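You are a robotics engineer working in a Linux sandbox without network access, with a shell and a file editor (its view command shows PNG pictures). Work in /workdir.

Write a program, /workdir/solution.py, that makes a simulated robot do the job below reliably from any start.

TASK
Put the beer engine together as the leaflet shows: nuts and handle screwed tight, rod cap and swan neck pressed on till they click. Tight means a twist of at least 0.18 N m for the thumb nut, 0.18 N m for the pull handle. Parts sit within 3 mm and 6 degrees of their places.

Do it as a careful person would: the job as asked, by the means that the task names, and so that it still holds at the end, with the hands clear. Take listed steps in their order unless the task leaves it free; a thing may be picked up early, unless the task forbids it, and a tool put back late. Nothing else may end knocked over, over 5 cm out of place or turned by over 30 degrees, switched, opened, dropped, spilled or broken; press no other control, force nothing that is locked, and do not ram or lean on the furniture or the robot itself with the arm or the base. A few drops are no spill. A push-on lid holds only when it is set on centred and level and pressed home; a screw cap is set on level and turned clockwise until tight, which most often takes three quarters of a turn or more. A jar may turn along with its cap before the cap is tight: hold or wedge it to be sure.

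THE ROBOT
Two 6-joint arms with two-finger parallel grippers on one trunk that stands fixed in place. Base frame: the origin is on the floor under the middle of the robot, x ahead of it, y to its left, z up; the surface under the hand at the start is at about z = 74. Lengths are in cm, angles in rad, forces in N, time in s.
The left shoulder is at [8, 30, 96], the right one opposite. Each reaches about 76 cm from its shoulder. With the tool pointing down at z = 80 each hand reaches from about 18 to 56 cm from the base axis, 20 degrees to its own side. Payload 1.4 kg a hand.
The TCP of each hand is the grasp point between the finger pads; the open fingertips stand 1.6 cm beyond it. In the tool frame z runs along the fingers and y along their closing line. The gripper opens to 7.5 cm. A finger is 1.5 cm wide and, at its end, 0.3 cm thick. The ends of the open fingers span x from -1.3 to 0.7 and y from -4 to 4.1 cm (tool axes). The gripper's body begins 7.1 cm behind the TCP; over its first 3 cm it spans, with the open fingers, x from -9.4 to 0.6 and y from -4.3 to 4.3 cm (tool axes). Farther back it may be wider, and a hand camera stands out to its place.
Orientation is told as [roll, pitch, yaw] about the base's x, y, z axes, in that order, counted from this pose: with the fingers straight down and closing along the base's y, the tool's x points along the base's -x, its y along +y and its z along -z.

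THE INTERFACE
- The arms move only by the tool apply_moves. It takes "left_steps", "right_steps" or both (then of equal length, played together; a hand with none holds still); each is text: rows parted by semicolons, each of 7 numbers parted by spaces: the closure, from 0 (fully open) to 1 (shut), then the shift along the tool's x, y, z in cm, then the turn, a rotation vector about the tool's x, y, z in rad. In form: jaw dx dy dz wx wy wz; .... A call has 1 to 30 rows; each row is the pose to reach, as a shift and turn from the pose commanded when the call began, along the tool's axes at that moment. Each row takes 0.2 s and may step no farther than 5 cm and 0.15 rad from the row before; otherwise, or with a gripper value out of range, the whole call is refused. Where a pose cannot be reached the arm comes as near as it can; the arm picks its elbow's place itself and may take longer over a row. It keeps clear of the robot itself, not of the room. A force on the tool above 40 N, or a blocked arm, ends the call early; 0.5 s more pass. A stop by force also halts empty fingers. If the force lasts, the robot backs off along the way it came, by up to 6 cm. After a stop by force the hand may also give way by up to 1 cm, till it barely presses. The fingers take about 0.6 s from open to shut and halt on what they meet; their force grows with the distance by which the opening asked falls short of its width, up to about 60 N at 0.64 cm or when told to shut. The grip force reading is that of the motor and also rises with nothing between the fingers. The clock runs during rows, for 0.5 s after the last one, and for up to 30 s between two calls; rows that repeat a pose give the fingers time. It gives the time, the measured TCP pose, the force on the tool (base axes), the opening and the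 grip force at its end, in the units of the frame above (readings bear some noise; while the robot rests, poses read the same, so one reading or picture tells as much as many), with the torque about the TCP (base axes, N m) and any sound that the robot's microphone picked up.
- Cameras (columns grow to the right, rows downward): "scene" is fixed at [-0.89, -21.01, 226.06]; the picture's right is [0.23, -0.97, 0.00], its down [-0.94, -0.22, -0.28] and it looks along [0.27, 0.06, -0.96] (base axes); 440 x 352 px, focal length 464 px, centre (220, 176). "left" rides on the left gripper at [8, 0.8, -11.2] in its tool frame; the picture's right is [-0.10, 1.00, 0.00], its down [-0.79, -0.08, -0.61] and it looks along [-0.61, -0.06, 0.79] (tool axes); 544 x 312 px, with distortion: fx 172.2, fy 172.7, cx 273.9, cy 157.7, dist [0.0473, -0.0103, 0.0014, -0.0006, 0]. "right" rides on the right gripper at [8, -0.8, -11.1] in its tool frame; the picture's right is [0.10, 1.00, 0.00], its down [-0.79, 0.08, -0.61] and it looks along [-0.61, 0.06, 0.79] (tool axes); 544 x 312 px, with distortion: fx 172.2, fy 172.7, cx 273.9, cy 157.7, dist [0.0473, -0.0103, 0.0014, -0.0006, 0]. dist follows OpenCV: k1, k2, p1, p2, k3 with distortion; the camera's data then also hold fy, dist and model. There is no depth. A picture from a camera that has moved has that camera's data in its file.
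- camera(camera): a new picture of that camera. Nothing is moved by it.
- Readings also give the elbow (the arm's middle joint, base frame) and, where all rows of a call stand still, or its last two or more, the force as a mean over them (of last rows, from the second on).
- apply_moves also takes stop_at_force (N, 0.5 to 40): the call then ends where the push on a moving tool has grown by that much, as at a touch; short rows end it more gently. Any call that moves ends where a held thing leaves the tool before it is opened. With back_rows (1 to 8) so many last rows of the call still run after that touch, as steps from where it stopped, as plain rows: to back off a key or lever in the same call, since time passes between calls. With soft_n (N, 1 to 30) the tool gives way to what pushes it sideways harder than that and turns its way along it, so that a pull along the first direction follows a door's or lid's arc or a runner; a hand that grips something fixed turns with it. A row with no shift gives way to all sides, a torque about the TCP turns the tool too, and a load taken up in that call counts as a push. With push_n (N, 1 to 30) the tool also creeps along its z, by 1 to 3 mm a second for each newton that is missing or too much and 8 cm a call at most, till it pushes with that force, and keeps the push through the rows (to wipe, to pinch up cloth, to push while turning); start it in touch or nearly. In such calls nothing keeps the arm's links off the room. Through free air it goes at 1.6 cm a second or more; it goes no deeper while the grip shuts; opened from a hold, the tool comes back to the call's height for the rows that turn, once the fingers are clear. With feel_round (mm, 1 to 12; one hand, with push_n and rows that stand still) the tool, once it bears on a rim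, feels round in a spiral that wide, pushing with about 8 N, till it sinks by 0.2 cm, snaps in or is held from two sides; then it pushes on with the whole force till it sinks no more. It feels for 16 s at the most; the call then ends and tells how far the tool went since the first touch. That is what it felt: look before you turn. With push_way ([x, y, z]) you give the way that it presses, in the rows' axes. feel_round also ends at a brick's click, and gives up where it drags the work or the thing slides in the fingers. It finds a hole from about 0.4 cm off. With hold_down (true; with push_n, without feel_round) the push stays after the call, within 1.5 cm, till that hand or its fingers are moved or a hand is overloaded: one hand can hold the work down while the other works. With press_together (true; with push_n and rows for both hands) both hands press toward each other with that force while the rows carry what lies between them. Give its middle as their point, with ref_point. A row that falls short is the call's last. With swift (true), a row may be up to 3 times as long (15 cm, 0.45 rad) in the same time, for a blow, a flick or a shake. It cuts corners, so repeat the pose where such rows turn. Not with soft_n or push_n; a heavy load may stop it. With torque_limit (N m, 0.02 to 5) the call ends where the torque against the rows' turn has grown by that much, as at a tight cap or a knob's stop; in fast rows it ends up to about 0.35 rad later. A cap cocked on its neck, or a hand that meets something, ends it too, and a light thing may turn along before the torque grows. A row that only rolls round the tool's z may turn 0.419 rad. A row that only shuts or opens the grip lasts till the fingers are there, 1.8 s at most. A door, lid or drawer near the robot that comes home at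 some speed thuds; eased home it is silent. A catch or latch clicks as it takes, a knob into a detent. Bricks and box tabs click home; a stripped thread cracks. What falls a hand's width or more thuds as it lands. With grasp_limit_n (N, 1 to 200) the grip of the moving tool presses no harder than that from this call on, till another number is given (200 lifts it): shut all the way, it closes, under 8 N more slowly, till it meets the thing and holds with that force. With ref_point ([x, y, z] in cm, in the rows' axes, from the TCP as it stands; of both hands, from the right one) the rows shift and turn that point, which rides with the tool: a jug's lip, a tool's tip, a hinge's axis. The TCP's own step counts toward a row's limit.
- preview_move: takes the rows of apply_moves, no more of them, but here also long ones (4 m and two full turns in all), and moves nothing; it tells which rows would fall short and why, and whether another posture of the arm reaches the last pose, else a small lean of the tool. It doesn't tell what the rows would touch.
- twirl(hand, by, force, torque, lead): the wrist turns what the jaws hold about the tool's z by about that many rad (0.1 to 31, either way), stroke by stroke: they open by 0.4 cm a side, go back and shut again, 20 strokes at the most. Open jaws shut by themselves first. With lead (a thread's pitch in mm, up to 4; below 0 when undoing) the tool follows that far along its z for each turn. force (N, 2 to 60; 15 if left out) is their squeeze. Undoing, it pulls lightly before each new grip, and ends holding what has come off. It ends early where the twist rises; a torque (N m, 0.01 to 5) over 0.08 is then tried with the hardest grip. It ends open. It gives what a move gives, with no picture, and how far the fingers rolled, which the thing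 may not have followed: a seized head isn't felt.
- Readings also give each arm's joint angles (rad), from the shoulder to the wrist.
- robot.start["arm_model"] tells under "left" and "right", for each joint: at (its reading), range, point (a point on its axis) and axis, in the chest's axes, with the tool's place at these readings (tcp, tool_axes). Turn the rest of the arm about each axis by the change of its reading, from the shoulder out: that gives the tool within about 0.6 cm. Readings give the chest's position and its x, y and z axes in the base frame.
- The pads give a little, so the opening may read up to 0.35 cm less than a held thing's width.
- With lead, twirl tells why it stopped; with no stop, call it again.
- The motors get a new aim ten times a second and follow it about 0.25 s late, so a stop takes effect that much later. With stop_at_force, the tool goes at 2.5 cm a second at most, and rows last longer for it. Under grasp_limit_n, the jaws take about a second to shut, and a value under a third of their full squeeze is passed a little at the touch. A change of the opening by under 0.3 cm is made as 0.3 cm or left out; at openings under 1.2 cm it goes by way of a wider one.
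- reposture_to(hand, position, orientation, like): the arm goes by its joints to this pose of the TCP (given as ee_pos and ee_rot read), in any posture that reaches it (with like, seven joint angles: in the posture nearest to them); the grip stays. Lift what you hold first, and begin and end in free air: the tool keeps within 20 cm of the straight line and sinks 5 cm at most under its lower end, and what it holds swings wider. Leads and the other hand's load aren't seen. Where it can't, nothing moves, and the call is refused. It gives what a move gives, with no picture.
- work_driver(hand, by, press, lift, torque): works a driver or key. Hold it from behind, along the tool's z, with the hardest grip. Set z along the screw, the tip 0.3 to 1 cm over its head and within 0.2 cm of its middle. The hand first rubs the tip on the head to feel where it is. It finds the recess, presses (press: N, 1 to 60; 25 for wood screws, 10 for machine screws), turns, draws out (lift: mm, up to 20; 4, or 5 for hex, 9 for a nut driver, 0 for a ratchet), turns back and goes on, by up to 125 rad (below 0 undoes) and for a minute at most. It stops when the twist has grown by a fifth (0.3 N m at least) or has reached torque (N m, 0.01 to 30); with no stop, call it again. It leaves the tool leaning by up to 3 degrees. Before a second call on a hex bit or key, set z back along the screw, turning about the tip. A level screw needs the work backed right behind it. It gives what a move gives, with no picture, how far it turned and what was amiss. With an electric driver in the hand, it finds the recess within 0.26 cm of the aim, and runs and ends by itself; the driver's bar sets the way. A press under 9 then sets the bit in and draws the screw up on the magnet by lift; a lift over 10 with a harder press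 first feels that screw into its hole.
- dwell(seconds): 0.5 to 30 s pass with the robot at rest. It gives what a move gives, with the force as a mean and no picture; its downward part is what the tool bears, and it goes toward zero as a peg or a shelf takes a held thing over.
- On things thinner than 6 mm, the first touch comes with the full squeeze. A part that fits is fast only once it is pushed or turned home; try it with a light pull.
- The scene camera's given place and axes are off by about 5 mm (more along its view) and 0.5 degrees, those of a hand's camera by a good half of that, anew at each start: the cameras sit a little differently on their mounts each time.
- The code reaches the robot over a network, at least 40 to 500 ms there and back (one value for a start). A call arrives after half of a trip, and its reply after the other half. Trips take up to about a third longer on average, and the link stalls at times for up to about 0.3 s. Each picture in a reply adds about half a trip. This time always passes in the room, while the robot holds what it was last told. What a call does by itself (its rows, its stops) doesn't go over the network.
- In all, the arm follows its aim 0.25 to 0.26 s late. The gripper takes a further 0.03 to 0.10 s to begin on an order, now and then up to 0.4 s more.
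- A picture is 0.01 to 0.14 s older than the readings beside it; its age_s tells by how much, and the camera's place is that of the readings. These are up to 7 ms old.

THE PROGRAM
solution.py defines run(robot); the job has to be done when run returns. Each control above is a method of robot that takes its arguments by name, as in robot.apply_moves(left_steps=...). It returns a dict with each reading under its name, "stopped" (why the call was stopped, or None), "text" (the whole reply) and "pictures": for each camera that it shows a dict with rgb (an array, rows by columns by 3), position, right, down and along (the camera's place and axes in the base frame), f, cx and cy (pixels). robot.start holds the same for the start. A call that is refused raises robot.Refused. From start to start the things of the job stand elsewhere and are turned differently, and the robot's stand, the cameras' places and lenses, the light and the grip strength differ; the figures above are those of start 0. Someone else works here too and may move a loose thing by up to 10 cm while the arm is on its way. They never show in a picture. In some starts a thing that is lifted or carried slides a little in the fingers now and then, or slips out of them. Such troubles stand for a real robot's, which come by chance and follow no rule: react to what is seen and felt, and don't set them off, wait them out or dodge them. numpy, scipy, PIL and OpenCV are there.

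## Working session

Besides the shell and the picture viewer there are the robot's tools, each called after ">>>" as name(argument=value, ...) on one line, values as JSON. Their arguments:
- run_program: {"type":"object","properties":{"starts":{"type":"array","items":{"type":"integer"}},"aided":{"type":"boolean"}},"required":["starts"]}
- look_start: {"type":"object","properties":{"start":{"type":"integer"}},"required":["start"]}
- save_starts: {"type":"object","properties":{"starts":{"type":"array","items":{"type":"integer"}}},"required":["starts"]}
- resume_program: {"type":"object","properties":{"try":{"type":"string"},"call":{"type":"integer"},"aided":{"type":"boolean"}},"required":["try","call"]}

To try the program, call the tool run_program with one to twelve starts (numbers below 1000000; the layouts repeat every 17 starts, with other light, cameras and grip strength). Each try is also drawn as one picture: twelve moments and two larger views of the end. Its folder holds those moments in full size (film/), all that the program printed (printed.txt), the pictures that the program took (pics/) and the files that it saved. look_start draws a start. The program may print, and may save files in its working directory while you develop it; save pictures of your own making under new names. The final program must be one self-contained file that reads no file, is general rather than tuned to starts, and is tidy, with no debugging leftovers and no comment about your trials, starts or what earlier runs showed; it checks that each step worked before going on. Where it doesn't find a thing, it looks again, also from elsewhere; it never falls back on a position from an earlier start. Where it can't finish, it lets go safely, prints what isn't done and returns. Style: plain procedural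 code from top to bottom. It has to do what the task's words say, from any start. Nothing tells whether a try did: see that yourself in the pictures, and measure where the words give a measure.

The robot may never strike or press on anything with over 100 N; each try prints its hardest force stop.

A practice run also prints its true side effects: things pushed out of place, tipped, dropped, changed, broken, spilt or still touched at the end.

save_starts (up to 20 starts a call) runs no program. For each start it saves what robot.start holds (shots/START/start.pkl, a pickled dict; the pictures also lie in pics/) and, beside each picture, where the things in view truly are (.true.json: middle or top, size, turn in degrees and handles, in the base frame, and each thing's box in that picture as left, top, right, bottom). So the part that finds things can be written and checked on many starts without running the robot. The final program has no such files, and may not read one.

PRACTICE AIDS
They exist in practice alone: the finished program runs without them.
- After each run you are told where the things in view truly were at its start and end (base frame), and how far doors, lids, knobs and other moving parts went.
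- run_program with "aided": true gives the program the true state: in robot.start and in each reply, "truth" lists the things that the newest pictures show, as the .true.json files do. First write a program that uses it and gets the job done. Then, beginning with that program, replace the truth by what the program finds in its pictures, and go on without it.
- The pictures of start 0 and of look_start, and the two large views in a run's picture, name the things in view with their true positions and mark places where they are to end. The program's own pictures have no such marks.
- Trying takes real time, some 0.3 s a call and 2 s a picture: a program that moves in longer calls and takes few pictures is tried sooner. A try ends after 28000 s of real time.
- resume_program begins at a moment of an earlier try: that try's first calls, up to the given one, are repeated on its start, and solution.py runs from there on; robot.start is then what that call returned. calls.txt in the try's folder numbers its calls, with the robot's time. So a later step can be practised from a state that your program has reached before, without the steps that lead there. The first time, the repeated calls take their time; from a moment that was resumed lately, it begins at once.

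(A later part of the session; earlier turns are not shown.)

```bash
cd /workdir && cat src/60_robot.py src/80_handle.py src/85_seat.py
```

```text
# ---------------------------------------------------------------- the robot

STIFFNESS = np.array([350, 330, 300, 12, 12, 12])
# Under a push, the links bend by this share of the joints' give, which the readings do not show.
FLEX = np.array([0.3, 0.3, 0.5, 0.065, 0.1, 0.05])
world = SimpleNamespace()


class Trouble(Exception):
    """A step did not go as planned."""


# The numerical searches raise the other two where they are left with nothing to choose from.
MISHAPS = (Trouble, ValueError, IndexError)


def new_arm(side, start):
    """An arm's record. Its true joints are the read ones plus offsets, and its true base is the stand."""
    read = read_pose(start, side)
    told = inverse(read) @ prepare(start["pictures"][side]).T
    return SimpleNamespace(side=side, read=read, home=read, aim=read, lag=np.zeros(6), jaw=0.0, width=OPEN, load=None,
                           synced=9, bearing=0, bent=0, way_back=None, told=told, mount=told, offsets=np.zeros(6),
                           base=np.eye(4), stand=np.eye(4), balls=hand_balls(told))


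def read_pose(reply, side):
    return pose(reply[side + "_ee_pos"], Rotation.from_euler("xyz", reply[side + "_ee_rot"]).as_matrix() @ DOWN)


def other(arm):
    return world.arms[arm.side == "left"]


def angles(arm, T):
    """The true joint angles that put the tool at true poses."""
    return joints(arm.side, inverse(arm.stand) @ T)


def tool_at(arm, q):
    return arm.stand @ links(arm.side, q)[-1]


def now(arm):
    """The true pose of the tool."""
    return tool_at(arm, joints(arm.side, arm.read) + arm.offsets - arm.bent)


def slack(arm, q):
    """How far true joint angles are from the ends of their ranges; negative out of reach. A stretched elbow counts less."""
    q = q - arm.offsets
    return np.nan_to_num(np.minimum((q - LOWEST) * (1, 1, 0.45, 1, 1, 1), HIGHEST - q).min(-1), nan=-1)


def miss(A, B):
    """The shift and turn, in base axes, that take the pose A to B."""
    return np.r_[B[:3, 3] - A[:3, 3], Rotation.from_matrix(B[:3, :3] @ A[:3, :3].T).as_rotvec()]


def call(name, **arguments):
    try:
        reply = getattr(world.robot, name)(**arguments)
    except world.robot.Refused as refusal:
        raise Trouble(f"the robot refused: {refusal}")
    for sound in re.findall("snap|click|pop", reply.get("text", "").partition("heard:")[2]):
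        world.clicked = sound != "pop"
    for arm in world.arms:
        if arm.side + "_ee_pos" in reply:
            arm.read, arm.width = read_pose(reply, arm.side), reply[arm.side + "_width"]
            arm.force, arm.torque = np.array(reply[arm.side + "_force"]), np.array(reply[arm.side + "_torque"])
    return reply


def play_rows(arm, aims, jaws=None, **options):
    """Runs the commanded pose through the aims, and the jaws through their closures if given; gives the last reply."""
    chain = np.concatenate([arm.aim[None], aims])
    steps = untwist(inverse(chain[:-1]) @ chain[1:])
    counts = np.maximum(length(steps[:, :3]) / 4.9, length(steps[:, 3:]) / 0.147).astype(int) + 1
    aims = np.concatenate([between(A, B, np.arange(1, n + 1) / n) for A, B, n in zip(chain, chain[1:], counts)])
    jaws = np.repeat(np.broadcast_to(arm.jaw if jaws is None else jaws, len(counts)), counts)
    for batch in np.array_split(np.arange(len(aims)), (len(aims) + 29) // 30):
        rows = np.column_stack([jaws[batch], untwist(inverse(arm.aim) @ aims[batch])])
        text = "; ".join(" ".join(f"{v:.5f}" for v in row) for row in rows)
        reply = call("apply_moves", **{arm.side + "_steps": text}, **options)
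        arm.aim, arm.jaw = aims[batch[-1]], jaws[batch[-1]]
        if reply["stopped"] or "out of reach" in reply["text"] or gave_out(arm):
            arm.aim, arm.lag, arm.synced, arm.bearing, arm.bent = arm.read, np.zeros(6), 0, 0, 0
            if reply["stopped"] and not ("torque_limit" in options and "torque" in reply["stopped"]):
                raise Trouble(f"the {arm.side} arm {reply['stopped']}")
            break
    return reply


def wind_up(arm, q, force):
    """How far the soft joints must be told beyond their angles to give a force at the tool."""
    frames = links(arm.side, q)
    axes = np.stack([frame[:, :3, :3] @ axis for frame, axis in zip(frames, JOINT_AXES)], 1)
    levers = (frames[-1][:, None, :3, 3] - np.stack([frame[:, :3, 3] for frame in frames[:-1]], 1)) / 100
    return np.sum(axes * np.cross(levers, np.reshape(force, (-1, 1, 3))), -1) / STIFFNESS


def gave_out(arm):
    """Whether the hand is turned far from its aim with no force to explain it. The robot has then dropped that aim."""
    return length(miss(arm.aim, arm.read)[3:]) > 0.3 + length(wind_up(arm, joints(arm.side, arm.read[None]), arm.force)[0])


def softness(arm, way):
    """How far the joints let the tool fall short for each newton that it pushes along the way, and the most they stand."""
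    q = angles(arm, now(arm))[None]
    give = wind_up(arm, q, way)
    return (tool_at(arm, q + give) - tool_at(arm, q))[0, :3, 3] @ way, 0.37 / np.abs(give).max()


def send(arm, poses, force=(0, 0, 0), **options):
    """Runs the tool through true poses, a row for each, bearing on what it touches with the force."""
    q = angles(arm, np.reshape(poses, (-1, 4, 4))) - arm.offsets
    if np.isnan(q).any():
        raise Trouble(f"the {arm.side} arm cannot reach")
    bent = FLEX * wind_up(arm, q, force)
    q += bent + wind_up(arm, q, force + (arm.load.kind.weight if arm.load else 0) * EZ)
    arm.bearing, arm.bent = length(np.reshape(force, (-1, 3))[-1]), bent[-1]
    aims = links(arm.side, q)[-1]
    return play_rows(arm, pose(aims[:, :3, 3] + arm.lag[:3], turn(arm.lag[3:]) @ aims[:, :3, :3]), **options)


def resync(arm):
    """With the tool at rest in free air, learns anew where the robot was told to go after a stop."""
    if arm.synced < 4:
        arm.synced += 1
        arm.aim = between(arm.aim, arm.read, 1 / arm.synced)


def straight(A, B, step):
    """Poses on the straight way from A to B, at most the step apart."""
    way = miss(A, B)
    n = int(max(length(way[:3]), 15 * length(way[3:])) / step) + 1
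    return between(A, B, np.arange(1, n + 1) / n)


def glide(arm, T, step=1.5, **options):
    return send(arm, straight(now(arm), T, step), **options)


def learn_lag(arm, T, gain):
    """Notes by how much the tool came to rest off the pose, to make up for it in the moves that follow."""
    most = np.repeat([1.2, 0.04], 3)
    arm.lag = np.clip(arm.lag + gain * miss(now(arm), T), -most, most)


def settle(arm, T, within=0.06, rounds=2):
    """Takes up the joints' friction and sag until the readings put the tool at the pose."""
    for _ in range(rounds):
        error = miss(now(arm), T)
        if length(error[:3]) < within and length(error[3:]) < within / 8:
            break
        learn_lag(arm, T, 0.7)
        send(arm, T)


def set_jaws(arm, width, **options):
    arm.jaw = float(np.clip(1 - width / OPEN, 0, 1))
    return play_rows(arm, arm.aim[None], **options)


def arm_body(arm, T=None):
    """The solids of a hand and of its arm, with the tool at T or where it stands."""
    T = now(arm) if T is None else T
    limbs = [s for c, r in zip(*limb_balls(arm, angles(arm, T))) for s in disc(r, -0.8 * r, 0.8 * r, BLACK, pose(c))]
    return [(shape([], unseen=hand_solids(arm.width, arm.told)), T), (shape([], unseen=limbs), np.eye(4))]


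def look(arm, picture=None):
    """A new picture of the hand's camera, at its calibrated place."""
    view = prepare(picture or call("camera", camera=arm.side)["pictures"][arm.side])
    arm.read = view.read = view.T @ inverse(arm.told)
    view.arm, view.tool = arm, now(arm)
    view.T = view.tool @ arm.mount
    view.hands = arm_body(arm)[:1] + arm_body(other(arm))
    return view


# ---------------------------------------------------------------- taking and carrying parts

CAMERA_PLAY = np.array([0.12, 0.12, 0.12, 0.004, 0.004, 0.004])
SLID_PLAY = np.array([0.45, 0.08, 0.45, 0.03, 0.15, 0.03])
SEATED_PLAY = np.array([0.08, 0.08, 0.08, 0.006, 0.006, 0.015])


def centre_of(part):
    return pose(carry(part.T, [part.kind.middle])[0])


def sight(view, part, play, least):
    """Finds a resting part near where it is thought to be. A small miss is mostly the arm's own."""
    found = fit([(view, cover(view, part))], part.shape, part.T, centre_of(part), play, 5, True)
    if found.count > 20 and found.score < least * 0.6 ** part.doubts:
        part.doubts += 1
        raise Trouble(f"the {part.name} is not where it was")
    back = pose((carry(part.T, [part.kind.middle]) - carry(found.T, [part.kind.middle]))[0] * (0.7, 0.7, 1))
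    part.T, view.T, view.arm.stand = back @ found.T, back @ view.T, back @ view.arm.stand
    return found


def close_in(arm, part, T, step):
    """Glides the open hand toward a part. It has to meet nothing, though a touch is borne the more grips have failed."""
    glide(arm, T, step)
    if length(arm.force * (0.6, 0.6, 1)) > 7 + 3 * len(part.failures):
        raise Trouble(f"the hand met something on its way to the {part.name}")


def take(part, move):
    """Looks at a part, grips it as planned and lifts it."""
    arm, wide = move.arm, min(move.width + 1.4, OPEN)
    arm.stand, relative = arm.base, inverse(part.T) @ move.take
    before = pose(move.approach) @ move.take
    above = pose([(*(back * move.approach[:2]), up) for up in (7, 5, 3, 0) for back in (0, 0.6, 1.2)]) @ before
    travel(arm, above[np.argmax(ease(arm, above, wide, obstacles(), 1.5) > 0.5)], wide)
    found = sight(look(arm), part, (0.7, 0.7, 0.3, part.lean, part.lean, 0.1), 0.18)
    before = pose(move.approach) @ part.T @ relative
    travel(arm, before)
    settle(arm, before, 0.2, 1)
    found = sight(look(arm), part, np.hstack([found.play, 0.06 * np.eye(6, 3)]), 0.15)
    arm.way_back = move.approach
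    close = pose(0.2 * move.approach) @ part.T @ relative
    close_in(arm, part, close, 0.9)
    learn_lag(arm, close, 0.7)
    sight(look(arm), part, np.hstack([found.play, 0.04 * np.eye(6, 3)]), 0.05)
    goal = part.T @ relative
    close_in(arm, part, goal, 0.3)
    settle(arm, goal, 0.15, 1)
    for squeeze in (6, part.kind.squeeze):
        set_jaws(arm, 0, grasp_limit_n=squeeze)
    if not -0.45 < arm.width - move.width < 0.25:
        raise Trouble(f"the hand shut to {arm.width} cm on the {part.name}")
    arm.load, part.in_hand, part.move, move.held = part, inverse(move.G), move, arm.width
    arm.way_back = part.lift
    glide(arm, pose(part.lift) @ goal, 1.2)
    arm.way_back, part.lift, part.lean, part.doubts = None, 2.5 * EZ, 0.008, 0


def holds(arm):
    return arm.load is not None and arm.width > arm.load.move.held - min(0.5, 0.5 * arm.load.move.held)


def grip_play(part):
    """How a held part may sit off its place in the hand; a small one is hardly turned by its weight."""
    lever = length(carry(part.in_hand, part.shape.edges[:, :3])[:, ::2]).max()
    roll = np.r_[0, 0, 0, 0.05 * (part.move.width in part.kind.rolls) * part.in_hand[:3, 2]]
    return np.linalg.cholesky(np.diag([0.15, 0.04, 0.15, 0.012, 0.005 * (lever + 1), 0.012]) ** 2 + np.outer(roll, roll))


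def find_in_hand(part, views, give, expected):
    """Fits the held part to views. It is taken to have slid only where that suits them clearly better."""
    sights, tool = [(view, cover(view, part)) for view in views], views[0].tool
    found = fit(sights, part.shape, tool @ part.in_hand, tool, give * grip_play(part), 4, True)
    for margin in (0.13, 0.04, 0.04) * int(found.score < expected):
        slid = fit(sights, part.shape, found.T, tool, np.hstack([np.diag(SLID_PLAY), grip_play(part)]), 8, True)
        if slid.score < found.score + margin / len(views):
            break
        found = slid
    part.T, part.in_hand, part.score = found.T, inverse(tool) @ found.T, found.score
    return found


def held_grips(part):
    """The grip on a held part as it was measured and on the way to the planned one, and how much each counts."""
    return between(inverse(part.in_hand), part.move.G, np.linspace(0, 1, 4)), np.full(4, part.move.width), 0.2 ** np.arange(4)


def check_grip(arm):
    if not holds(arm):
        raise Trouble(f"the {arm.load.name} slipped out of the hand")


def check_load(arm):
    """Finds how the part truly sits in the hand."""
    check_grip(arm)
    find_in_hand(arm.load, [look(arm)], 1, 0.25)


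def locate(view, play, *without):
    """Corrects where a view was taken from by the engine in it, without play as a new sighting; tells whether it could."""
    camera = sight_engine(view) if play is None else None
    hiding, body = landmark(view, *without)
    for doubt in [2.5 * CAMERA_PLAY] if play is None else [play, 2.5 * play]:
        if camera is None:
            found = fit([(view, hiding)], body, world.engine, pose(view.tool[:3, 3]), doubt, 4)
            camera = world.engine @ inverse(found.T) @ view.T if found.score > 0.27 and found.count > 50 else None
    if camera is not None:
        view.T, view.tool = camera, camera @ inverse(view.arm.mount)
        view.hands[0] = view.hands[0][0], view.tool
    return camera is not None


def seat_sights(views, part):
    """The views that can be located by the engine, or else all of them, each with the solids that may hide a part in it."""
    return [(view, cover(view, part)) for view in [view for view in views if locate(view, CAMERA_PLAY, part)] or views]


def find_hand(arm, play, *without):
    """Corrects where a hand is by the engine in a new picture of its camera."""
    view = look(arm)
    locate(view, play, *without)
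    arm.stand = view.tool @ inverse(now(arm)) @ arm.stand


def measure(arm, support=None, afresh=False, bearing=False):
    """Finds both hands, the held part and what it is to sit on, all against the engine, in two new pictures.

    A hand that bears on something bends away from its readings, so its calibration stays as it is.
    """
    check_grip(arm)
    part, views = arm.load, [look(arm), look(other(arm))]
    locate(views[0], None if afresh else CAMERA_PLAY * (1, 1, 2.5 if bearing else 1, 1, 1, 1) * (1 + arm.bearing / 20))
    if afresh:
        locate(views[1], None)
    views[1].hands[1] = views[0].hands[0]
    find_in_hand(part, views, 1.4 if afresh or bearing else 0.7, 1 if afresh else 0.8 * part.score)
    frame = pose(part.T[:3, 3])

    def play(slot, T, doubt):
        out = np.zeros((6, 28))
        out[:, 6 * slot:6 * slot + 6] = untwist(inverse(frame) @ moved(frame, T, 1e-3 * doubt.T)).T / 1e-3
        return out

    cameras = [play(slot, view.tool, 0.5 * np.diag(CAMERA_PLAY)) for slot, view in enumerate(views)]
    bodies = [(part, cameras[0] + play(2, views[0].tool, 0.6 * grip_play(part)))]
    if support:
        bodies.append((support, play(3, centre_of(support), np.diag(SEATED_PLAY))))
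    pairs, columns = [], iter(np.eye(28)[24:])
    for view, camera in zip(views, cameras):
        pairs.append((view, *landmark(view, support), world.engine, -camera))
        pairs += [(view, cover(view, thing), thing.shape, thing.T,
                   own - camera + np.outer(ray_play(view, thing.shape, thing.T, frame), next(columns)))
                  for thing, own in bodies]
    found = refine(pairs, frame, np.zeros(28), (2.5, 1.6, 1.4))
    for view, camera in zip(views, cameras):
        view.tool = moved(view.tool, frame, camera @ found.x)
        view.T = view.tool @ view.arm.mount
        if not bearing:
            view.arm.stand = view.tool @ inverse(now(view.arm)) @ view.arm.stand
    for thing, own in bodies:
        thing.T = moved(thing.T, frame, own @ found.x)
    part.in_hand, side = inverse(views[0].tool) @ part.T, len(bodies) + 2
    part.sure = found.scores[side] > 0.13 or found.counts[side] < 25
    found.views = views
    return found


def put_down(part, move):
    """Sets the held part on the table and lets go."""
    arm = move.arm
    check_load(arm)
    goal = move.place @ inverse(part.in_hand)
    travel(arm, shift(z=2) @ goal)
    glide(arm, shift(z=0.5) @ goal)
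    settle(arm, shift(z=0.5) @ goal, 0.12, 1)
    glide(arm, shift(z=-0.1) @ goal, 0.3)
    let_go(arm, move, 1.2)
    part.T = move.place


def lay_aside(part, move):
    """Puts the held part on the table, wherever the present grip allows: as it rests by itself, or as nearly so as can be."""
    G, widths, worth = held_grips(part)
    for scatter in (0, 0.2, 0.4, 0.6, 1, 2):
        ups = np.repeat(part.kind.rests[:, 2, :3], 3 if scatter else 1, 0)
        places, steady = table_places(part, resting(part.shape, ups + world.chance.normal(0, scatter, ups.shape)))
        score, tools, backs = stands(move.arm, part, places, G, widths, 2.5 * EZ, 1.2, 3)
        if score.max() > 0:
            best = np.unravel_index(np.argmax(score * steady * worth * world.chance.uniform(0.8, 1, score.shape)), score.shape)
            move.place, move.back = tools[best] @ inverse(G[best[1]]), backs[best]
            return put_down(part, move)
    raise Trouble(f"the {part.name} cannot be put down")


def let_go(arm, move, wider):
    arm.load, arm.way_back = None, move.back
    set_jaws(arm, min(move.width + wider, OPEN))
    back_off(arm)


def back_off(arm):
    """Draws the hand away from what its fingers are round."""
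    way, arm.way_back = arm.way_back, None
    if way is not None:
        glide(arm, pose(way) @ now(arm), 1.0)


def free_hand(arm):
    """Draws a hand back from its work, and opens it first unless it holds its part."""
    if not holds(arm):
        arm.load = None
        if arm.way_back is not None:
            set_jaws(arm, min(arm.width + 0.8, OPEN))
    back_off(arm)
    resync(arm)


# ---------------------------------------------------------------- seating parts

def named(name):
    return next((thing for thing in world.things if thing.name == name), None)


def target(step, move, gap):
    """The pose of the part when it is the gap short of its seat, for one or many gaps."""
    off = np.zeros(3)
    if step.support and np.max(gap) > step.guided:
        off = (carry(step.support.T, [step.mate]) - carry(world.engine @ step.support.seat, [step.mate]))[0] * (1, 1, 0)
    return pose(off + move.aside + np.multiply.outer(gap, way_out(step))) @ move.place


def hold_at(arm, place):
    """The tool pose that puts the held part at a pose."""
    return place @ inverse(arm.load.in_hand)


def gap_of(step, move, T=None):
    """How far a pose of the part is from the seat; without a pose, by the arm's readings."""
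    T = now(move.arm) @ move.arm.load.in_hand if T is None else T
    return (T - move.place)[:3, 3] @ way_out(step)


def choose_stand(part, step, move):
    """Picks how the hand will stand at the seat, by how the part truly sits in it."""
    G, widths, worth = held_grips(part)
    score, tools, backs = seat_stands(move.arm, part, step, G, widths)
    score *= worth * (length((G - G[0])[:, :3, 3]) < 0.5) * (pace(G, G[0]) < 4)
    if score.max() <= 0:
        raise Trouble(f"the {part.name} sits badly in the hand")
    best = np.unravel_index(score.argmax(), score.shape)
    move.place, move.back, move.aside = tools[best] @ inverse(G[best[1]]), backs[best], np.zeros(3)


def bring(part, step, move):
    """Carries the part to before its seat and posts the other hand as a watcher."""
    arm, first = move.arm, step.entries[0]
    check_load(arm)
    arm.stand = arm.base
    choose_stand(part, step, move)
    hovers = first + np.array([1.5, 1.2, 0.9, 0.6])
    hover = hovers[np.argmax(slack(arm, angles(arm, hold_at(arm, target(step, move, hovers)))) > 0.02)]
    places = target(step, move, [first, 0, hover])
    tools = hold_at(arm, places)
    travel(arm, tools[2])
    swept = [turned(tools[1], places[1], angle) for angle in np.arange(1, step.sweep, 5) * 5 * DEG]
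    post_watcher(other(arm), part, places[:2], [*tools, pose(move.back) @ tools[1], *swept])
    check_load(arm)
    measure(arm, step.support, afresh=True)
    move.in_hand = part.in_hand


def line_up(step, move, gap, within=0.12, rounds=3):
    """Brings the held part straight before its seat, by what both cameras show.

    It always comes in along the way to the seat, so that the joints' friction acts as it will further on.
    """
    arm = move.arm
    for gain in (0.9, 0.6, 0.6, 0.6)[:rounds]:
        goals = hold_at(arm, target(step, move, gap + np.array([0.4, 0.25, 0.1, 0])))
        send(arm, np.concatenate([straight(now(arm), goals[0], 0.8), goals]))
        learn_lag(arm, goals[-1], gain)
        measure(arm, step.support)
        error = miss(arm.load.T, target(step, move, gap))
        if length(np.cross(error[:3], way_out(step))) < within and length(error[3:]) < 0.025:
            return


def advance(step, move, gap, most):
    """Moves the held part along its way until the readings put it at the gap, or the most force does not move it.

    A part that sticks is moved on by force, as aiming far ahead of it would bend the wrist and cock the part.
    """
    arm, way = move.arm, -way_out(step)
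    (soft, strength), here = softness(arm, way), gap_of(step, move)
    told, bearing, force, gone = here, arm.bearing, arm.bearing, 0.3
    while here > gap + 0.08 and not world.clicked:
        goal = max(here - np.clip(0.25 + gone, 0.25, 0.7), gap)
        limit = max(min(most, strength) - (here - goal) / soft, 0)
        force, rows = min(force, limit), int(abs(told - goal) / 0.16) + 2
        send(arm, hold_at(arm, target(step, move, np.linspace(told, goal, rows)[1:])),
             np.outer(np.linspace(bearing, force, rows)[1:], way))
        gone, here, told, bearing = here - gap_of(step, move), gap_of(step, move), goal, force
        if gone < 0.08 and force > limit - 1:
            return
        force = max(force + 0.8 * (here - goal) / soft + 2.3 * (gone < 0.08), 0)


def seen_gap(part, step, move):
    """Measures the gap in new pictures, as the readings miss how the arm bends and the part slides under a push."""
    measure(move.arm, step.support, bearing=True)
    return gap_of(step, move, part.T)


def enter(part, step, move, entry):
    """Tries with light touches, on a spiral round the aim, until the part has found the hole or peg at this gap."""
    pitch = 0.07 + 0.035 * any(failed is move for failed in part.failures)
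    for attempt in range(14):
        move.aside = (world.engine @ step.seat @ spin(EZ, 2.4 * attempt))[:3, 0] * pitch * (np.sign(attempt) + np.sqrt(attempt))
        line_up(step, move, entry + 0.3, rounds=2 if attempt else 3)
        if pace(inverse(part.in_hand), inverse(move.in_hand)) > 3.5:
            raise Trouble(f"the {part.name} has turned in the hand")
        for most in (7 + attempt / 4, 14, 21, 28)[:4 if step.tight else 2]:
            advance(step, move, max(entry - 0.9, -0.15), most)
            gap = seen_gap(part, step, move)
            if gap < max(entry - 0.5, step.home) or world.clicked:
                return gap
            if gap > entry - 0.25:
                break
        if attempt > 3 and not part.sure:
            break
    raise Trouble(f"the {part.name} does not find its way in")


def insert(part, step, move):
    """Leads the part past each place where it has to enter, and on till it is home; gives the gap that is left."""
    move.arm.way_back = (step.entries[0] + 1) * way_out(step)
    gap = enter(part, step, move, step.entries[0])
    for entry in step.entries[1:]:
        advance(step, move, entry + 0.7, 10)
        gap = enter(part, step, move, entry)
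    for most in (10, 18, 26, 26, 32, 32)[:6 if step.tight else 3]:
        if not world.clicked and (gap > step.home * (0.65 if step.tight else 1) or most == 10 and step.finish is release):
            with suppress(Trouble):
                advance(step, move, gap_of(step, move) - max(gap, 0) - 0.3, most)
            gap = seen_gap(part, step, move)
    if gap > step.home + 0.5 * step.pressed and not world.clicked:
        raise Trouble(f"the {part.name} does not go home")
    return gap


def check_seat(part):
    """Finds a part that was let go at its seat with both cameras; it may sit askew."""
    sights = seat_sights([look(arm) for arm in world.arms], part)
    found = fit(sights, part.shape, part.T, part.T @ pose(part.kind.middle), (0.12, 0.12, 0.22, 0.03, 0.03, 0.03), 5, True)
    askew = fit(sights, part.shape, part.T, part.T, (0.25, 0.25, 0.5, 0.13, 0.13, 0.06), 8, True)
    found = askew if askew.score > found.score + 0.18 else found
    part.T = found.T
    return found
```

```bash
cd /workdir && python3 dev/lg.py 54:57 855 964 all | cut -c1-220 | head -150
```

```text
== 054_start57
855 CHECK pivot pin [8.54 2.37 14.75] z[-.2 -57.3] yaw-.2 sc [.23 .46] e-t [.16 .09 -.05] tt 90 z [87.6, 89.9]
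855 STEP 11 drip catcher (377, 172)
855 PLAN drip catcher left score .91 final True width 5.6 tilt 45 az -90 G [1.36 . 2.25]
856  . l 20 at [-13.71 -18.85 11.69] F [2 -1 0] w 6.98
857 sight .72 [65] stand [.84 .42 .08] e-t [-.16 -.01 -.04] tt 0 z [74.0, 76.0]
858  . l 3 at [-13.54 -19.14 4.75] F [0 0 1] w 6.98
859 sight .30 [132] stand [.86 .4 .07] e-t [-.17 . -.04] tt 0 z [74.0, 76.0]
860  . l 4 at [-14.46 -17.4 2.84] F [-3 0 2] w 6.98
861 sight .10 [114] stand [.86 .39 .08] e-t [-.17 . -.04] tt 0 z [74.0, 76.0]
862  . l 3 at [-14.56 -16.9 2.28] F [-1 1 1] w 6.98
863  . l 1 {'grasp_limit_n': 6} at [-14.47 -16.85 2.2] F [0 2 1] w 5.59
864  . l 1 {'grasp_limit_n': 55} at [-14.46 -16.85 2.2] F [0 1 -1] w 5.54
865  . l 3 at [-14.54 -17.08 4.59] F [0 0 -3] w 5.54
866 load .55 [98] e-t [.71 .47 .19] tt 1 z [76.3, 78.4]
867  . l 21 at [-11.19 -.31 6.57] F [-3 0 -2] w 5.54
868  . r 12 at [-1.48 -12.78 11.29] F [-2 -3 0] w 7.49
869 load .40 [100] e-t [-. .31 .04] tt 4 z [78.1, 80.8]
871 INHAND drip catcher [-.98 .01 .63] [-1.5 -1.7 -.1]
871 m [-11.32 .03 4.51] z[-.8 -5.1] yaw0.6 sc [.34 .41 .51 .18] e-t [.11 .16 -.02] tt 4 z [78.1, 80.8] 
872  . l 6 at [-11.17 -.27 5.32] F [2 0 0] w 5.54
874 m [-11.56 -.05 3.24] z[1.9 -4.6] yaw0.3 sc [.34 .45 .51 .3] e-t [.14 .16 -.09] tt 4 z [76.9, 79.7] 
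875  . l 5 at [-11.18 -.25 5.33] F [1 0 0] w 5.54
877 m [-11.23 -.05 3.21] z[.6 -5.2] yaw0.1 sc [.33 .42 .52 .34] e-t [.13 .15 -.02] tt 4 z [76.9, 79.6] 
878  . l 5 at [-11.23 -.18 5.29] F [-4 -1 0] w 5.54
880 m [-11.51 .03 3.15] z[.1 -4.7] yaw0.2 sc [.34 .42 .51 .32] e-t [.12 .14 -.08] tt 4 z [76.9, 79.4] 
881  . l 4 at [-11.15 -.15 5.07] F [2 0 4] w 5.54
882  . l 1 at [-11.07 -.11 4.88] F [-6 0 4] w 5.54
883  . l 1 at [-11.12 -.06 4.75] F [0 -1 6] w 5.54
884  . l 1 at [-11.04 -.08 4.7] F [-2 0 11] w 5.54
886 m [-11.4 .22 2.74] z[3.1 -5.4] yaw0.3 sc [.34 .46 .52 .3] e-t [.2 .07 -.1] tt 6 z [76.2, 79.3] 
887  . l 6 at [-11.34 -.15 5.27] F [-4 0 -1] w 5.54
889 m [-11.48 .11 3.16] z[.7 -5.] yaw-.4 sc [.36 .44 .52 .29] e-t [.1 -. -.07] tt 4 z [76.9, 79.6] 
890  . l 4 at [-11.23 -.05 5.] F [2 0 4] w 5.54
891  . l 2 at [-11.14 -.07 4.95] F [0 0 5] w 5.54
892  . l 1 at [-11.26 .04 4.75] F [0 -2 8] w 5.55
893  . l 3 at [-11.15 .02 4.64] F [-2 0 8] w 5.54
894  . l 1 at [-11.16 .03 4.64] F [-1 0 8] w 5.54
896 m [-11.39 .2 2.76] z[3.1 -4.5] yaw0.4 sc [.36 .44 .52 .34] e-t [.1 .07 .03] tt 6 z [76.2, 79.3] 
897  . l 6 at [-11.29 -.34 5.23] F [-2 0 0] w 5.54
899 m [-11.48 -.06 3.19] z[.7 -5.1] yaw-.1 sc [.34 .4 .52 .33] e-t [.12 .1 -.14] tt 5 z [76.9, 79.7] 
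900  . l 5 at [-11.2 -.4 5.13] F [-5 -1 1] w 5.54
902 m [-11.35 -.2 3.11] z[.2 -4.6] yaw-.1 sc [.36 .46 .52 .37] e-t [.1 .07 -.12] tt 5 z [76.9, 79.5] 
902 PRINT drip catcher: the drip catcher has turned in the hand
903  . l 2 at [-11.21 -.45 6.45] F [2 1 -2] w 5.54
904 load .50 [87] e-t [.18 . -.09] tt 4 z [78.2, 80.8]
905  . l 2 at [-11.42 -.04 6.21] F [-2 0 0] w 5.54
906  . r 4 at [1.75 -11.44 7.63] F [2 2 -1] w 7.49
907 load .54 [88] e-t [. .18 .03] tt 2 z [78.0, 80.4]
909 INHAND drip catcher [-1.09 -. .63] [.4 7.4 -1.7]
909 m [-11.29 .18 4.14] z[-.5 -.5] yaw0.1 sc [.34 .54 .52 .38] e-t [.15 .03 -.08] tt 2 z [78.0, 80.4] 
910  . l 5 at [-11.5 -.13 4.97] F [0 0 -1] w 5.54
912 m [-11.46 -.1 2.96] z[.7 .3] yaw0.3 sc [.35 .5 .51 .28] e-t [.18 -.03 -.16] tt 2 z [76.9, 79.3] 
913  . l 5 at [-11.41 .02 4.98] F [3 0 0] w 5.54
915 m [-11.44 .07 2.91] z[.6 -.] yaw-.0 sc [.36 .48 .52 .29] e-t [.14 -.04 -.21] tt 2 z [76.9, 79.2] 
916  . l 4 at [-11.24 .01 4.66] F [-2 0 2] w 5.54
917  . l 2 at [-11.16 .02 4.55] F [-3 -2 5] w 5.54
918  . l 1 at [-11.14 .03 4.49] F [-2 0 6] w 5.54
919  . l 1 at [-11.2 .04 4.39] F [-3 0 9] w 5.54
920  . l 1 at [-11.13 .05 4.37] F [5 1 9] w 5.54
922 m [-11.4 .11 2.6] z[3. -.5] yaw0.5 sc [.35 .35 .52 .32] e-t [.18 -.03 -.02] tt 4 z [76.2, 79.0] 
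923  . l 6 at [-11.47 .09 4.87] F [0 0 0] w 5.54
925 m [-11.49 .15 2.98] z[.6 -.3] yaw0.1 sc [.37 .45 .52 .27] e-t [.11 .01 -.15] tt 2 z [76.9, 79.3] 
926  . l 4 at [-11.49 .19 4.58] F [-4 0 2] w 5.54
927  . l 2 at [-11.43 .18 4.54] F [0 0 5] w 5.54
928  . l 2 at [-11.43 .18 4.32] F [-6 -2 8] w 5.54
929  . l 3 at [-11.34 .16 4.3] F [-5 1 10] w 5.54
931 m [-11.47 .19 2.54] z[3.3 -.3] yaw-.2 sc [.36 .4 .52 .31] e-t [.15 -.06 -.08] tt 4 z [76.2, 79.0] 
932  . l 6 at [-11.32 -.24 4.81] F [5 1 0] w 5.54
934 m [-11.25 -.27 3.04] z[.4 .2] yaw-.4 sc [.39 .33 .52 .27] e-t [.1 -.13 .02] tt 1 z [76.9, 79.1] 
934 PRINT drip catcher: the drip catcher has turned in the hand
935  . l 2 at [-11.29 -.31 6.13] F [0 0 -3] w 5.54
936 load .43 [65] e-t [.08 -.1 .03] tt 1 z [78.1, 80.3]
937  . l 29 at [-14.62 -18.38 3.65] F [0 -2 0] w 5.54
938  . l 1 at [-13.92 -18.35 2.82] F [0 0 3] w 5.54 stopped in row 1 (left hand): the force on the tool passed its limit at 73 N (the readings are from af
938 PRINT drip catcher: the left arm stopped in row 1 (left hand): the force on the tool passed its limit at 73 N (the readings are from after the stop); 
939 load .40 [63] e-t [.18 -.11 .1] tt 3 z [74.7, 77.2]
940  . r 16 at [46.54 -32.12 31.93] F [0 0 -1] w 7.49
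941  . l 13 at [7.09 -17.58 4.16] F [-2 0 0] w 5.54
942  . l 2 at [7.03 -17.61 3.06] F [0 0 4] w 5.54 stopped in row 2 (left hand): the force on the tool passed its limit at 46 N (the readings are from afte
942 PRINT drip catcher: the left arm stopped in row 2 (left hand): the force on the tool passed its limit at 46 N (the readings are from after the stop); 
943 load .37 [63] e-t [.19 -.65 .05] tt 1 z [75.0, 77.2]
944  . l 11 at [7.43 -18.43 3.49] F [-2 0 1] w 5.54
945  . l 1 at [7.84 -18.58 3.02] F [-1 0 4] w 5.54 stopped in row 1 (left hand): the force on the tool passed its limit at 48 N (the readings are from aft
945 PRINT drip catcher: the left arm stopped in row 1 (left hand): the force on the tool passed its limit at 48 N (the readings are from after the stop); 
946 load .37 [60] e-t [.38 -.41 -.02] tt 2 z [74.9, 77.2]
947  . l 10 at [7.17 -18.29 3.56] F [0 2 0] w 5.54
948  . l 1 at [7.03 -17.99 2.72] F [-1 -1 4] w 5.54 stopped in row 1 (left hand): the force on the tool passed its limit at 47 N (the readings are from af
948 PRINT drip catcher: the left arm stopped in row 1 (left hand): the force on the tool passed its limit at 47 N (the readings are from after the stop); 
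949 load .36 [60] e-t [.31 -.63 -.02] tt 2 z [74.6, 77.0]
950  . l 7 at [7.49 -18.36 3.66] F [-1 1 -1] w 5.54
951  . l 1 at [7.46 -17.83 2.6] F [-3 2 22] w 5.54
952  . l 1 at [7.46 -17.86 2.55] F [-5 4 33] w 5.54
953  . l 3 at [7.29 -17.2 2.49] F [-3 1 16] w 5.54 stopped in row 3 (left hand): the force on the tool passed its limit at 42 N (the readings are from aft
953 PRINT drip catcher: the left arm stopped in row 3 (left hand): the force on the tool passed its limit at 42 N (the readings are from after the stop); 
954 load .42 [65] e-t [.2 -.51 -.09] tt 2 z [74.5, 76.9]
955  . l 10 at [-14.6 -18.2 3.16] F [0 1 0] w 5.54
956  . l 1 at [-15.15 -17.32 2.78] F [1 -1 3] w 5.54 stopped in row 1 (left hand): the force on the tool passed its limit at 49 N (the readings are from a
956 PRINT drip catcher: the left arm stopped in row 1 (left hand): the force on the tool passed its limit at 49 N (the readings are from after the stop); 
957 load .48 [60] e-t [.11 -.15 -.05] tt 2 z [74.7, 77.0]
958  . l 11 at [7.45 -19. 3.59] F [-1 1 1] w 5.54
959  . l 1 at [7.45 -18.8 2.75] F [-1 0 4] w 5.54 stopped in row 1 (left hand): the force on the tool passed its limit at 49 N (the readings are from afte
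959 PRINT drip catcher: the left arm stopped in row 1 (left hand): the force on the tool passed its limit at 49 N (the readings are from after the stop); 
959 PRINT STOP the drip catcher could not be fitted
960 load .45 [60] e-t [.38 -.48 .04] tt 2 z [74.6, 77.0]
961  . l 8 at [7.2 -18.35 3.63] F [-2 2 0] w 5.54
962  . l 1 at [7.29 -17.86 2.53] F [-3 3 20] w 5.54
963  . l 1 at [7.25 -17.8 2.5] F [-5 5 30] w 5.54
964  . l 3 at [7.07 -17. 2.36] F [-2 2 15] w 5.54 stopped in row 3 (left hand): the force on the tool passed its limit at 42 N (the readings are from afte
964 PRINT clearing the hands: the left arm stopped in row 3 (left hand): the force on the tool passed its limit at 42 N (the readings are from after the s
```

View /workdir/runs/054_start57/film.png

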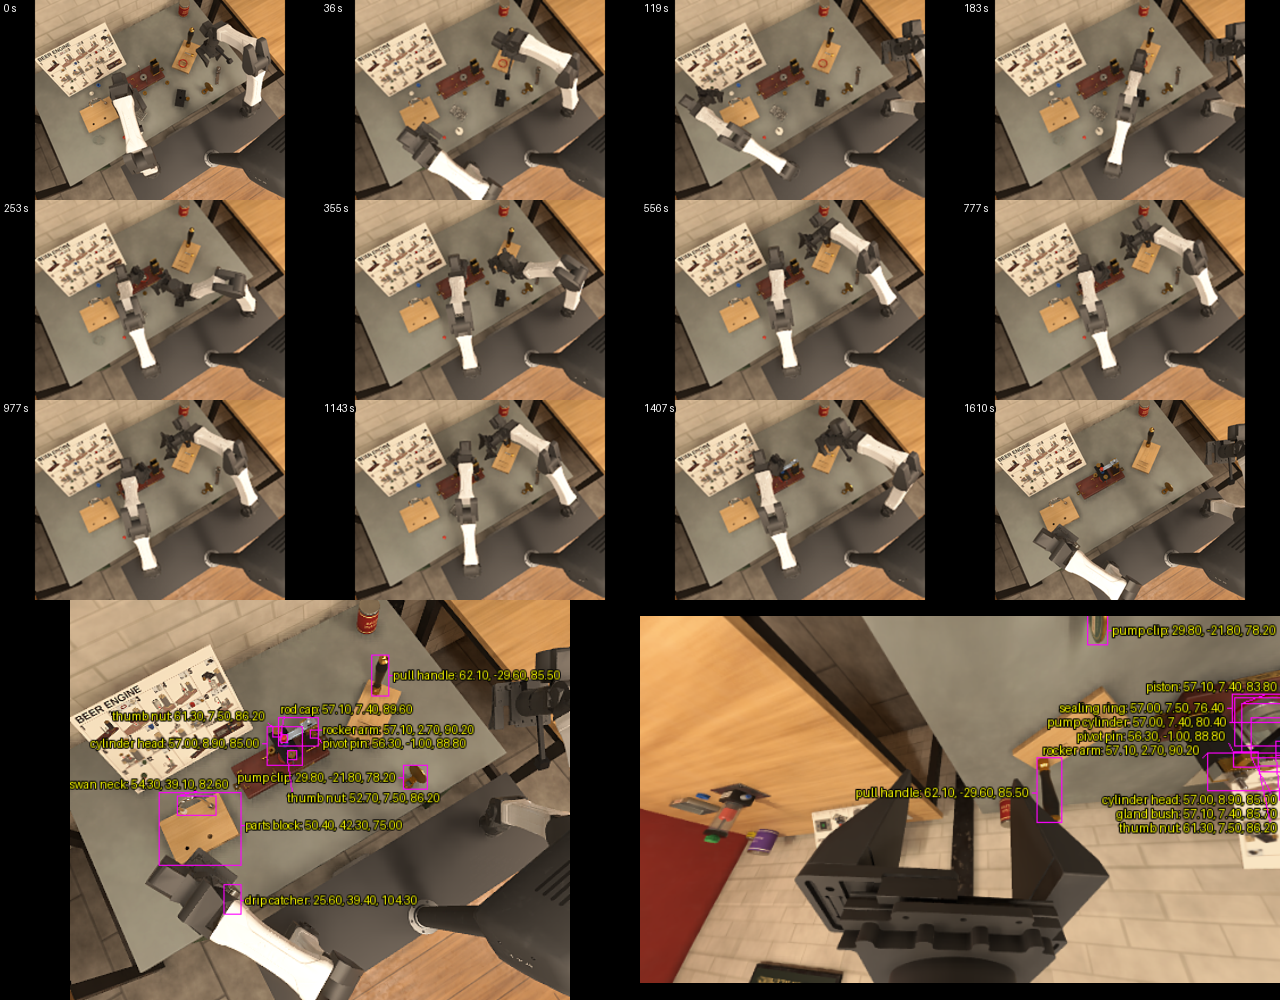

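```bash
cd /workdir && python3 dev/lg.py 54:61 893 1041 all | cut -c1-170 | grep -v "^[0-9]* sight" | head -120; ls runs/054_start57/ck | tail -40
```

```text
== 054_start61
893 CHECK pivot pin [8.53 2.24 14.77] z[-.3 -57.3] yaw-.3 sc [.3 .39] e-t [-.18 .24 -.03] tt 90 z [87.6, 89.9]
893 STEP 11 drip catcher (368, 178)
893 PLAN drip catcher left score .83 final True width 5.6 tilt 45 az -85 G [-.64 . 2.25]
894  . l 9 at [-20.94 -28.09 11.46] F [3 0 -1] w 6.94 
896  . l 3 at [-20.76 -28.15 4.52] F [2 0 -2] w 6.94 
898  . l 4 at [-18.84 -28.12 2.66] F [0 0 1] w 6.94 
900  . l 3 at [-18.32 -28.18 2.17] F [-1 1 2] w 6.94 
901  . l 1 {'grasp_limit_n': 6} at [-18.32 -28.18 2.13] F [-1 0 0] w 5.59 
902  . l 1 {'grasp_limit_n': 55} at [-18.33 -28.18 2.13] F [1 0 1] w 5.51 
903  . l 3 at [-18.25 -28.22 4.58] F [0 0 -3] w 5.51 
904 load .40 [96] e-t [-.16 .41 -.17] tt 0 z [76.4, 78.4]
905  . l 19 at [-12.42 -.25 6.52] F [-3 0 -1] w 5.51 
906  . r 13 at [3.71 -9.54 8.43] F [-1 -1 1] w 7.48 
907 load .51 [99] e-t [-.2 .27 -.18] tt 4 z [78.0, 80.5]
909 INHAND drip catcher [.14 -. .09] [-.2 -.7 -.3]
909 m [-11.81 -.01 4.13] z[.2 -3.9] yaw0.6 sc [.34 .5 .47 .24] e-t [-.07 .26 -.19] tt 4 z [78.0, 80.5] 
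910  . l 5 at [-12.27 -.3 5.58] F [0 -1 1] w 5.51 
912 m [-11.7 -.14 3.28] z[-.1 -4.2] yaw0.3 sc [.34 .45 .48 .37] e-t [-.11 .26 -.15] tt 4 z [77.1, 79.7] 
913  . l 5 at [-11.84 -.29 5.59] F [0 0 0] w 5.51 
915 m [-11.36 -.13 3.24] z[. -4.6] yaw-.2 sc [.34 .43 .48 .35] e-t [-.1 .22 -.09] tt 5 z [77.0, 79.7] 
916  . l 4 at [-11.84 -.23 5.28] F [4 0 5] w 5.51 
917  . l 3 at [-11.85 -.19 5.11] F [-4 1 8] w 5.51 
918  . l 1 at [-11.9 -.12 5.08] F [-2 0 8] w 5.51 
919  . l 1 at [-11.84 -.09 5.04] F [-4 0 10] w 5.51 
921 m [-11.25 .1 2.7] z[2.6 -5.2] yaw0.8 sc [.33 .39 .48 .27] e-t [-.09 .16 -.13] tt 6 z [76.2, 79.4] 
922  . l 6 at [-12.18 -.15 5.4] F [0 -1 -1] w 5.51 
924 m [-11.28 -.01 3.04] z[-.1 -5.] yaw0.0 sc [.3 .31 .48 .32] e-t [-.09 .24 -.09] tt 5 z [76.7, 79.5] 
925  . l 5 at [-12.14 -.25 5.56] F [-7 -1 0] w 5.51 
927 m [-11.53 -.08 3.25] z[1.1 -4.8] yaw0.0 sc [.33 .42 .48 .33] e-t [-.06 .26 -.08] tt 5 z [77.0, 79.7] 
928  . l 4 at [-11.97 -.12 5.27] F [0 1 2] w 5.51 
929  . l 3 at [-11.92 -.11 5.19] F [-1 0 6] w 5.51 
930  . l 2 at [-11.91 -.05 5.24] F [3 0 7] w 5.51 
931  . l 1 at [-11.94 -.02 5.14] F [5 0 10] w 5.51 
932  . l 2 at [-11.93 -.04 5.09] F [-3 0 8] w 5.51 
934 m [-11.4 .14 2.83] z[1.8 -4.5] yaw0.5 sc [.35 .43 .48 .28] e-t [-.03 .22 -.1] tt 5 z [76.4, 79.3] 
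935  . l 6 at [-11.92 -.29 5.55] F [1 0 -1] w 5.51 
937 m [-11.2 -.18 3.25] z[-. -4.4] yaw-.1 sc [.33 .38 .48 .38] e-t [-.15 .16 -.08] tt 5 z [77.0, 79.7] 
938  . l 5 at [-11.98 -.34 5.6] F [0 0 0] w 5.51 
940 m [-11.34 -.14 3.36] z[-.2 -5.1] yaw-.0 sc [.31 .34 .47 .36] e-t [-.12 .1 -.07] tt 5 z [77.0, 79.8] 
941  . l 4 at [-11.84 -.43 5.39] F [1 0 1] w 5.51 
942  . l 2 at [-11.7 -.48 5.29] F [-5 1 3] w 5.51 
943  . l 1 at [-11.7 -.43 5.31] F [0 2 6] w 5.51 
944  . l 1 at [-11.75 -.37 5.38] F [6 0 7] w 5.51 
946 m [-11.22 -.19 3.17] z[-.4 -4.9] yaw0.2 sc [.33 .4 .48 .3] e-t [-.07 .08 .04] tt 4 z [76.9, 79.3] 
947  . l 5 at [-11.79 -.13 5.63] F [-3 0 0] w 5.51 
949 m [-11.35 .11 3.36] z[-.4 -4.5] yaw-.0 sc [.34 .39 .48 .33] e-t [-.07 .21 -.07] tt 5 z [77.1, 79.7] 
950  . l 5 at [-11.87 -.1 5.55] F [-2 0 -2] w 5.51 
952 m [-11.31 .12 3.31] z[-.2 -4.9] yaw0.2 sc [.33 .38 .48 .36] e-t [-.16 .16 -.02] tt 5 z [77.0, 79.7] 
953  . l 4 at [-11.9 -.05 5.2] F [2 1 3] w 5.51 
954  . l 3 at [-11.86 -.1 5.12] F [0 1 6] w 5.51 
955  . l 2 at [-11.8 .02 5.09] F [3 1 9] w 5.51 
956  . l 1 at [-11.82 .05 5.09] F [-4 1 10] w 5.51 
958 m [-11.32 .23 2.87] z[1.6 -4.6] yaw0.6 sc [.34 .39 .48 .33] e-t [-.04 .25 -.06] tt 6 z [76.4, 79.4] 
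959  . l 6 at [-12.14 -.23 5.41] F [-1 1 1] w 5.51 
961 m [-11.63 -.05 3.13] z[.8 -5.3] yaw-.0 sc [.31 .36 .48 .33] e-t [-.14 .47 -.1] tt 6 z [76.8, 79.6] 
962  . l 4 at [-12.1 -.21 5.18] F [-3 1 3] w 5.51 
963  . l 1 at [-12.03 -.2 5.22] F [5 0 6] w 5.51 
964  . l 2 at [-12.04 -.11 5.19] F [-1 -1 9] w 5.51 
965  . l 1 at [-12.07 -.07 5.05] F [-1 -1 8] w 5.54 
966  . l 2 at [-12.01 -.12 4.96] F [2 1 12] w 5.54 
967  . l 1 at [-12.07 -.09 4.96] F [2 1 11] w 5.54 
969 m [-11.58 .1 2.52] z[5.2 -4.2] yaw0.5 sc [.36 .51 .48 .3] e-t [-.07 .35 -.31] tt 6 z [76.2, 79.4] 
970  . l 4 at [-12.04 -.17 4.85] F [-2 0 12] w 5.54 
971  . l 1 at [-12.07 -.13 4.94] F [1 1 15] w 5.54 
973 m [-11.33 .01 2.76] z[3.1 -4.4] yaw0.9 sc [.35 .43 .48 .3] e-t [-.06 .23 -.07] tt 7 z [76.2, 79.4] 
974  . l 4 at [-12.16 -.13 4.81] F [-2 -1 15] w 5.54 
975  . l 2 at [-12.28 -.1 4.93] F [2 0 17] w 5.54 
976  . l 2 at [-12.16 -.18 4.92] F [3 -2 20] w 5.54 
978 m [-11.52 -.01 2.72] z[4.2 -4.3] yaw0.8 sc [.38 .5 .48 .25] e-t [-.08 .4 -.11] tt 6 z [76.2, 79.4] 
979  . l 4 at [-12.16 -.25 4.73] F [2 -2 22] w 5.54 
980  . l 1 at [-12.16 -.25 4.72] F [5 -1 24] w 5.54 
981  . l 1 at [-12.07 -.25 4.79] F [4 1 27] w 5.54 
982  . l 1 at [-12.09 -.33 4.55] F [3 -2 27] w 5.54 
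983  . l 3 at [-12.07 -.4 4.38] F [2 -1 29] w 5.54 
984  . l 1 at [-12.1 -.39 4.36] F [0 -4 30] w 5.54 
986 m [-11.51 -.01 2.67] z[3.4 -2.9] yaw1.6 sc [.41 .44 .48 .25] e-t [-.06 .3 -.06] tt 5 z [76.2, 79.2] 
986 PRINT drip catcher: the drip catcher does not go home
987  . l 4 at [-12. -.42 5.76] F [5 2 -4] w 5.54 
988 load .60 [94] e-t [-.18 .25 -.08] tt 5 z [77.3, 80.2]
989  . l 2 at [-12.3 -.25 5.72] F [-4 -1 0] w 5.54 
990  . r 8 at [-4.37 -11.55 14.92] F [-3 -3 0] w 7.48 
991 load .55 [94] e-t [-.15 .57 -.05] tt 2 z [77.6, 79.9]
993 INHAND drip catcher [.3 -.04 -.22] [1.6 26.3 -2.8]
993 m [-11.2 -.2 3.71] z[1.9 .8] yaw-.2 sc [.38 .55 .41 .36] e-t [-.09 .22 -.02] tt 2 z [77.6, 79.9] 
994  . l 5 at [-12.35 -.05 5.26] F [-4 -2 9] w 5.54 
996 m [-11.5 -.07 3.34] z[.9 1.2] yaw0.5 sc [.34 .48 .42 .36] e-t [-.15 .24 -.08] tt 1 z [77.3, 79.5] 
997  . l 5 at [-12.36 -.19 5.46] F [-5 -1 14] w 5.54 
999 m [-11.59 -.16 3.53] z[.4 1.2] yaw0.3 sc [.35 .55 .42 .39] e-t [-.14 .34 -.09] tt 0 z [77.6, 79.7] 
1000  . l 5 at [-12.31 -.15 5.5] F [-5 -1 20] w 5.54 
1002 m [-11.6 -.12 3.53] z[.4 1.3] yaw0.4 sc [.36 .56 .42 .37] e-t [-.1 .34 -.09] tt 0 z [77.6, 79.7] 
1003  . l 4 at [-12.36 -.13 5.5] F [-5 -1 26] w 5.54 
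1004  . l 1 at [-12.46 -.04 5.11] F [-6 -1 29] w 5.54 
1005  . l 5 at [-12.46 -.26 4.62] F [-4 -1 30] w 5.54 
1006  . l 3 at [-12.46 -.3 4.37] F [-4 -2 35] w 5.54 
1007  . l 1 at [-12.48 -.29 4.34] F [-5 -4 34] w 5.54 
1009 m [-11.4 -.09 3.] z[2.3 2.5] yaw0.3 sc [.27 .5 .42 .38] e-t [-.14 .21 -.13] tt 3 z [76.8, 79.3] 
1010  . l 6 at [-12.56 -.1 5.49] F [-2 1 25] w 5.54 
1012 m [-11.58 -.15 3.49] z[.8 2.] yaw0.1 sc [.37 .56 .42 .36] e-t [-.12 .32 -.13] tt 1 z [77.5, 79.7] 
1013  . l 5 at [-12.37 -.24 5.55] F [-3 0 31] w 5.54 
1015 m [-11.5 -.1 3.85] z[-.1 3.9] yaw-.0 sc [.32 .52 .43 .35] e-t [-.13 .15 .02] tt 3 z [77.7, 80.0] 
1016  . l 4 at [-12.3 -.01 5.69] F [-5 0 29] w 5.54 
1017  . l 1 at [-12.27 -.05 5.54] F [-3 0 31] w 5.54 
1018  . l 1 at [-12.37 .03 5.32] F [-2 -1 32] w 5.54 
1019  . l 2 at [-12.35 .05 5.21] F [-6 -1 34] w 5.54 
1020  . l 1 at [-12.36 .02 5.04] F [-1 -1 36] w 5.54 
1021  . l 2 at [-12.37 .03 4.97] F [-4 -3 39] w 5.54 
1022  . l 1 at [-12.21 .44 6.11] F [2 -1 15] w 5.54 stopped in row 1 (left hand): the force on the tool passed its limit at 42 N (the readings are from aft
1022 PRINT drip catcher: the left arm stopped in row 1 (left hand): the force on the tool passed its limit at 42 N (the readings are from after the stop); 
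1023  . l 2 at [-12.33 .15 6.15] F [5 1 0] w 5.54
1024 load .50 [94] e-t [.17 .3 .76] tt 3 z [77.1, 79.6]
1025  . r 17 at [41.92 -31.13 31.89] F [2 1 -1] w 7.48
1026  . l 25 at [1.32 -17.24 5.71] F [0 0 -1] w 5.54 stopped in row 24 (left hand): the force on the tool passed its limit at 44 N (the readings are from a
1026 PRINT drip catcher: the left arm stopped in row 24 (left hand): the force on the tool passed its limit at 44 N (the readings are from after the stop);
1027 load .55 [94] e-t [.34 -.26 .58] tt 3 z [76.7, 79.3]
1028  . l 11 at [4.38 -17.97 7.92] F [-3 0 4] w 5.54 stopped in row 9 (left hand): the force on the tool passed its limit at 54 N (the readings are from af
1028 PRINT drip catcher: the left arm stopped in row 9 (left hand): the force on the tool passed its limit at 54 N (the readings are from after the stop); 
1029 load .56 [94] e-t [.58 -.26 .64] tt 7 z [78.6, 82.0]
1030  . l 19 at [-15.44 -22.96 5.15] F [1 0 0] w 5.54 stopped in row 18 (left hand): the force on the tool passed its limit at 63 N (the readings are from 
1030 PRINT drip catcher: the left arm stopped in row 18 (left hand): the force on the tool passed its limit at 63 N (the readings are from after the stop);
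0859_v_sight_drip_catcher.pkl
0861_v_sight_drip_catcher.pkl
0866_v_load_drip_catcher.pkl
0869_v_load_drip_catcher.pkl
0871_brought_11.pkl
0871_v_measure_drip_catcher.pkl
0874_v_measure_drip_catcher.pkl
0877_v_measure_drip_catcher.pkl
0880_v_measure_drip_catcher.pkl
0886_v_measure_drip_catcher.pkl
0889_v_measure_drip_catcher.pkl
0896_v_measure_drip_catcher.pkl
0899_v_measure_drip_catcher.pkl
0902_trouble.pkl
0902_v_measure_drip_catcher.pkl
0904_v_load_drip_catcher.pkl
0907_v_load_drip_catcher.pkl
0909_brought_11.pkl
0909_v_measure_drip_catcher.pkl
0912_v_measure_drip_catcher.pkl
0915_v_measure_drip_catcher.pkl
0922_v_measure_drip_catcher.pkl
0925_v_measure_drip_catcher.pkl
0931_v_measure_drip_catcher.pkl
0934_trouble.pkl
0934_v_measure_drip_catcher.pkl
0936_v_load_drip_catcher.pkl
0938_trouble.pkl
0939_v_load_drip_catcher.pkl
0942_trouble.pkl
0943_v_load_drip_catcher.pkl
0945_trouble.pkl
0946_v_load_drip_catcher.pkl
0948_trouble.pkl
0949_v_load_drip_catcher.pkl
0953_trouble.pkl
0954_v_load_drip_catcher.pkl
0956_trouble.pkl
0957_v_load_drip_catcher.pkl
0960_v_load_drip_catcher.pkl
```

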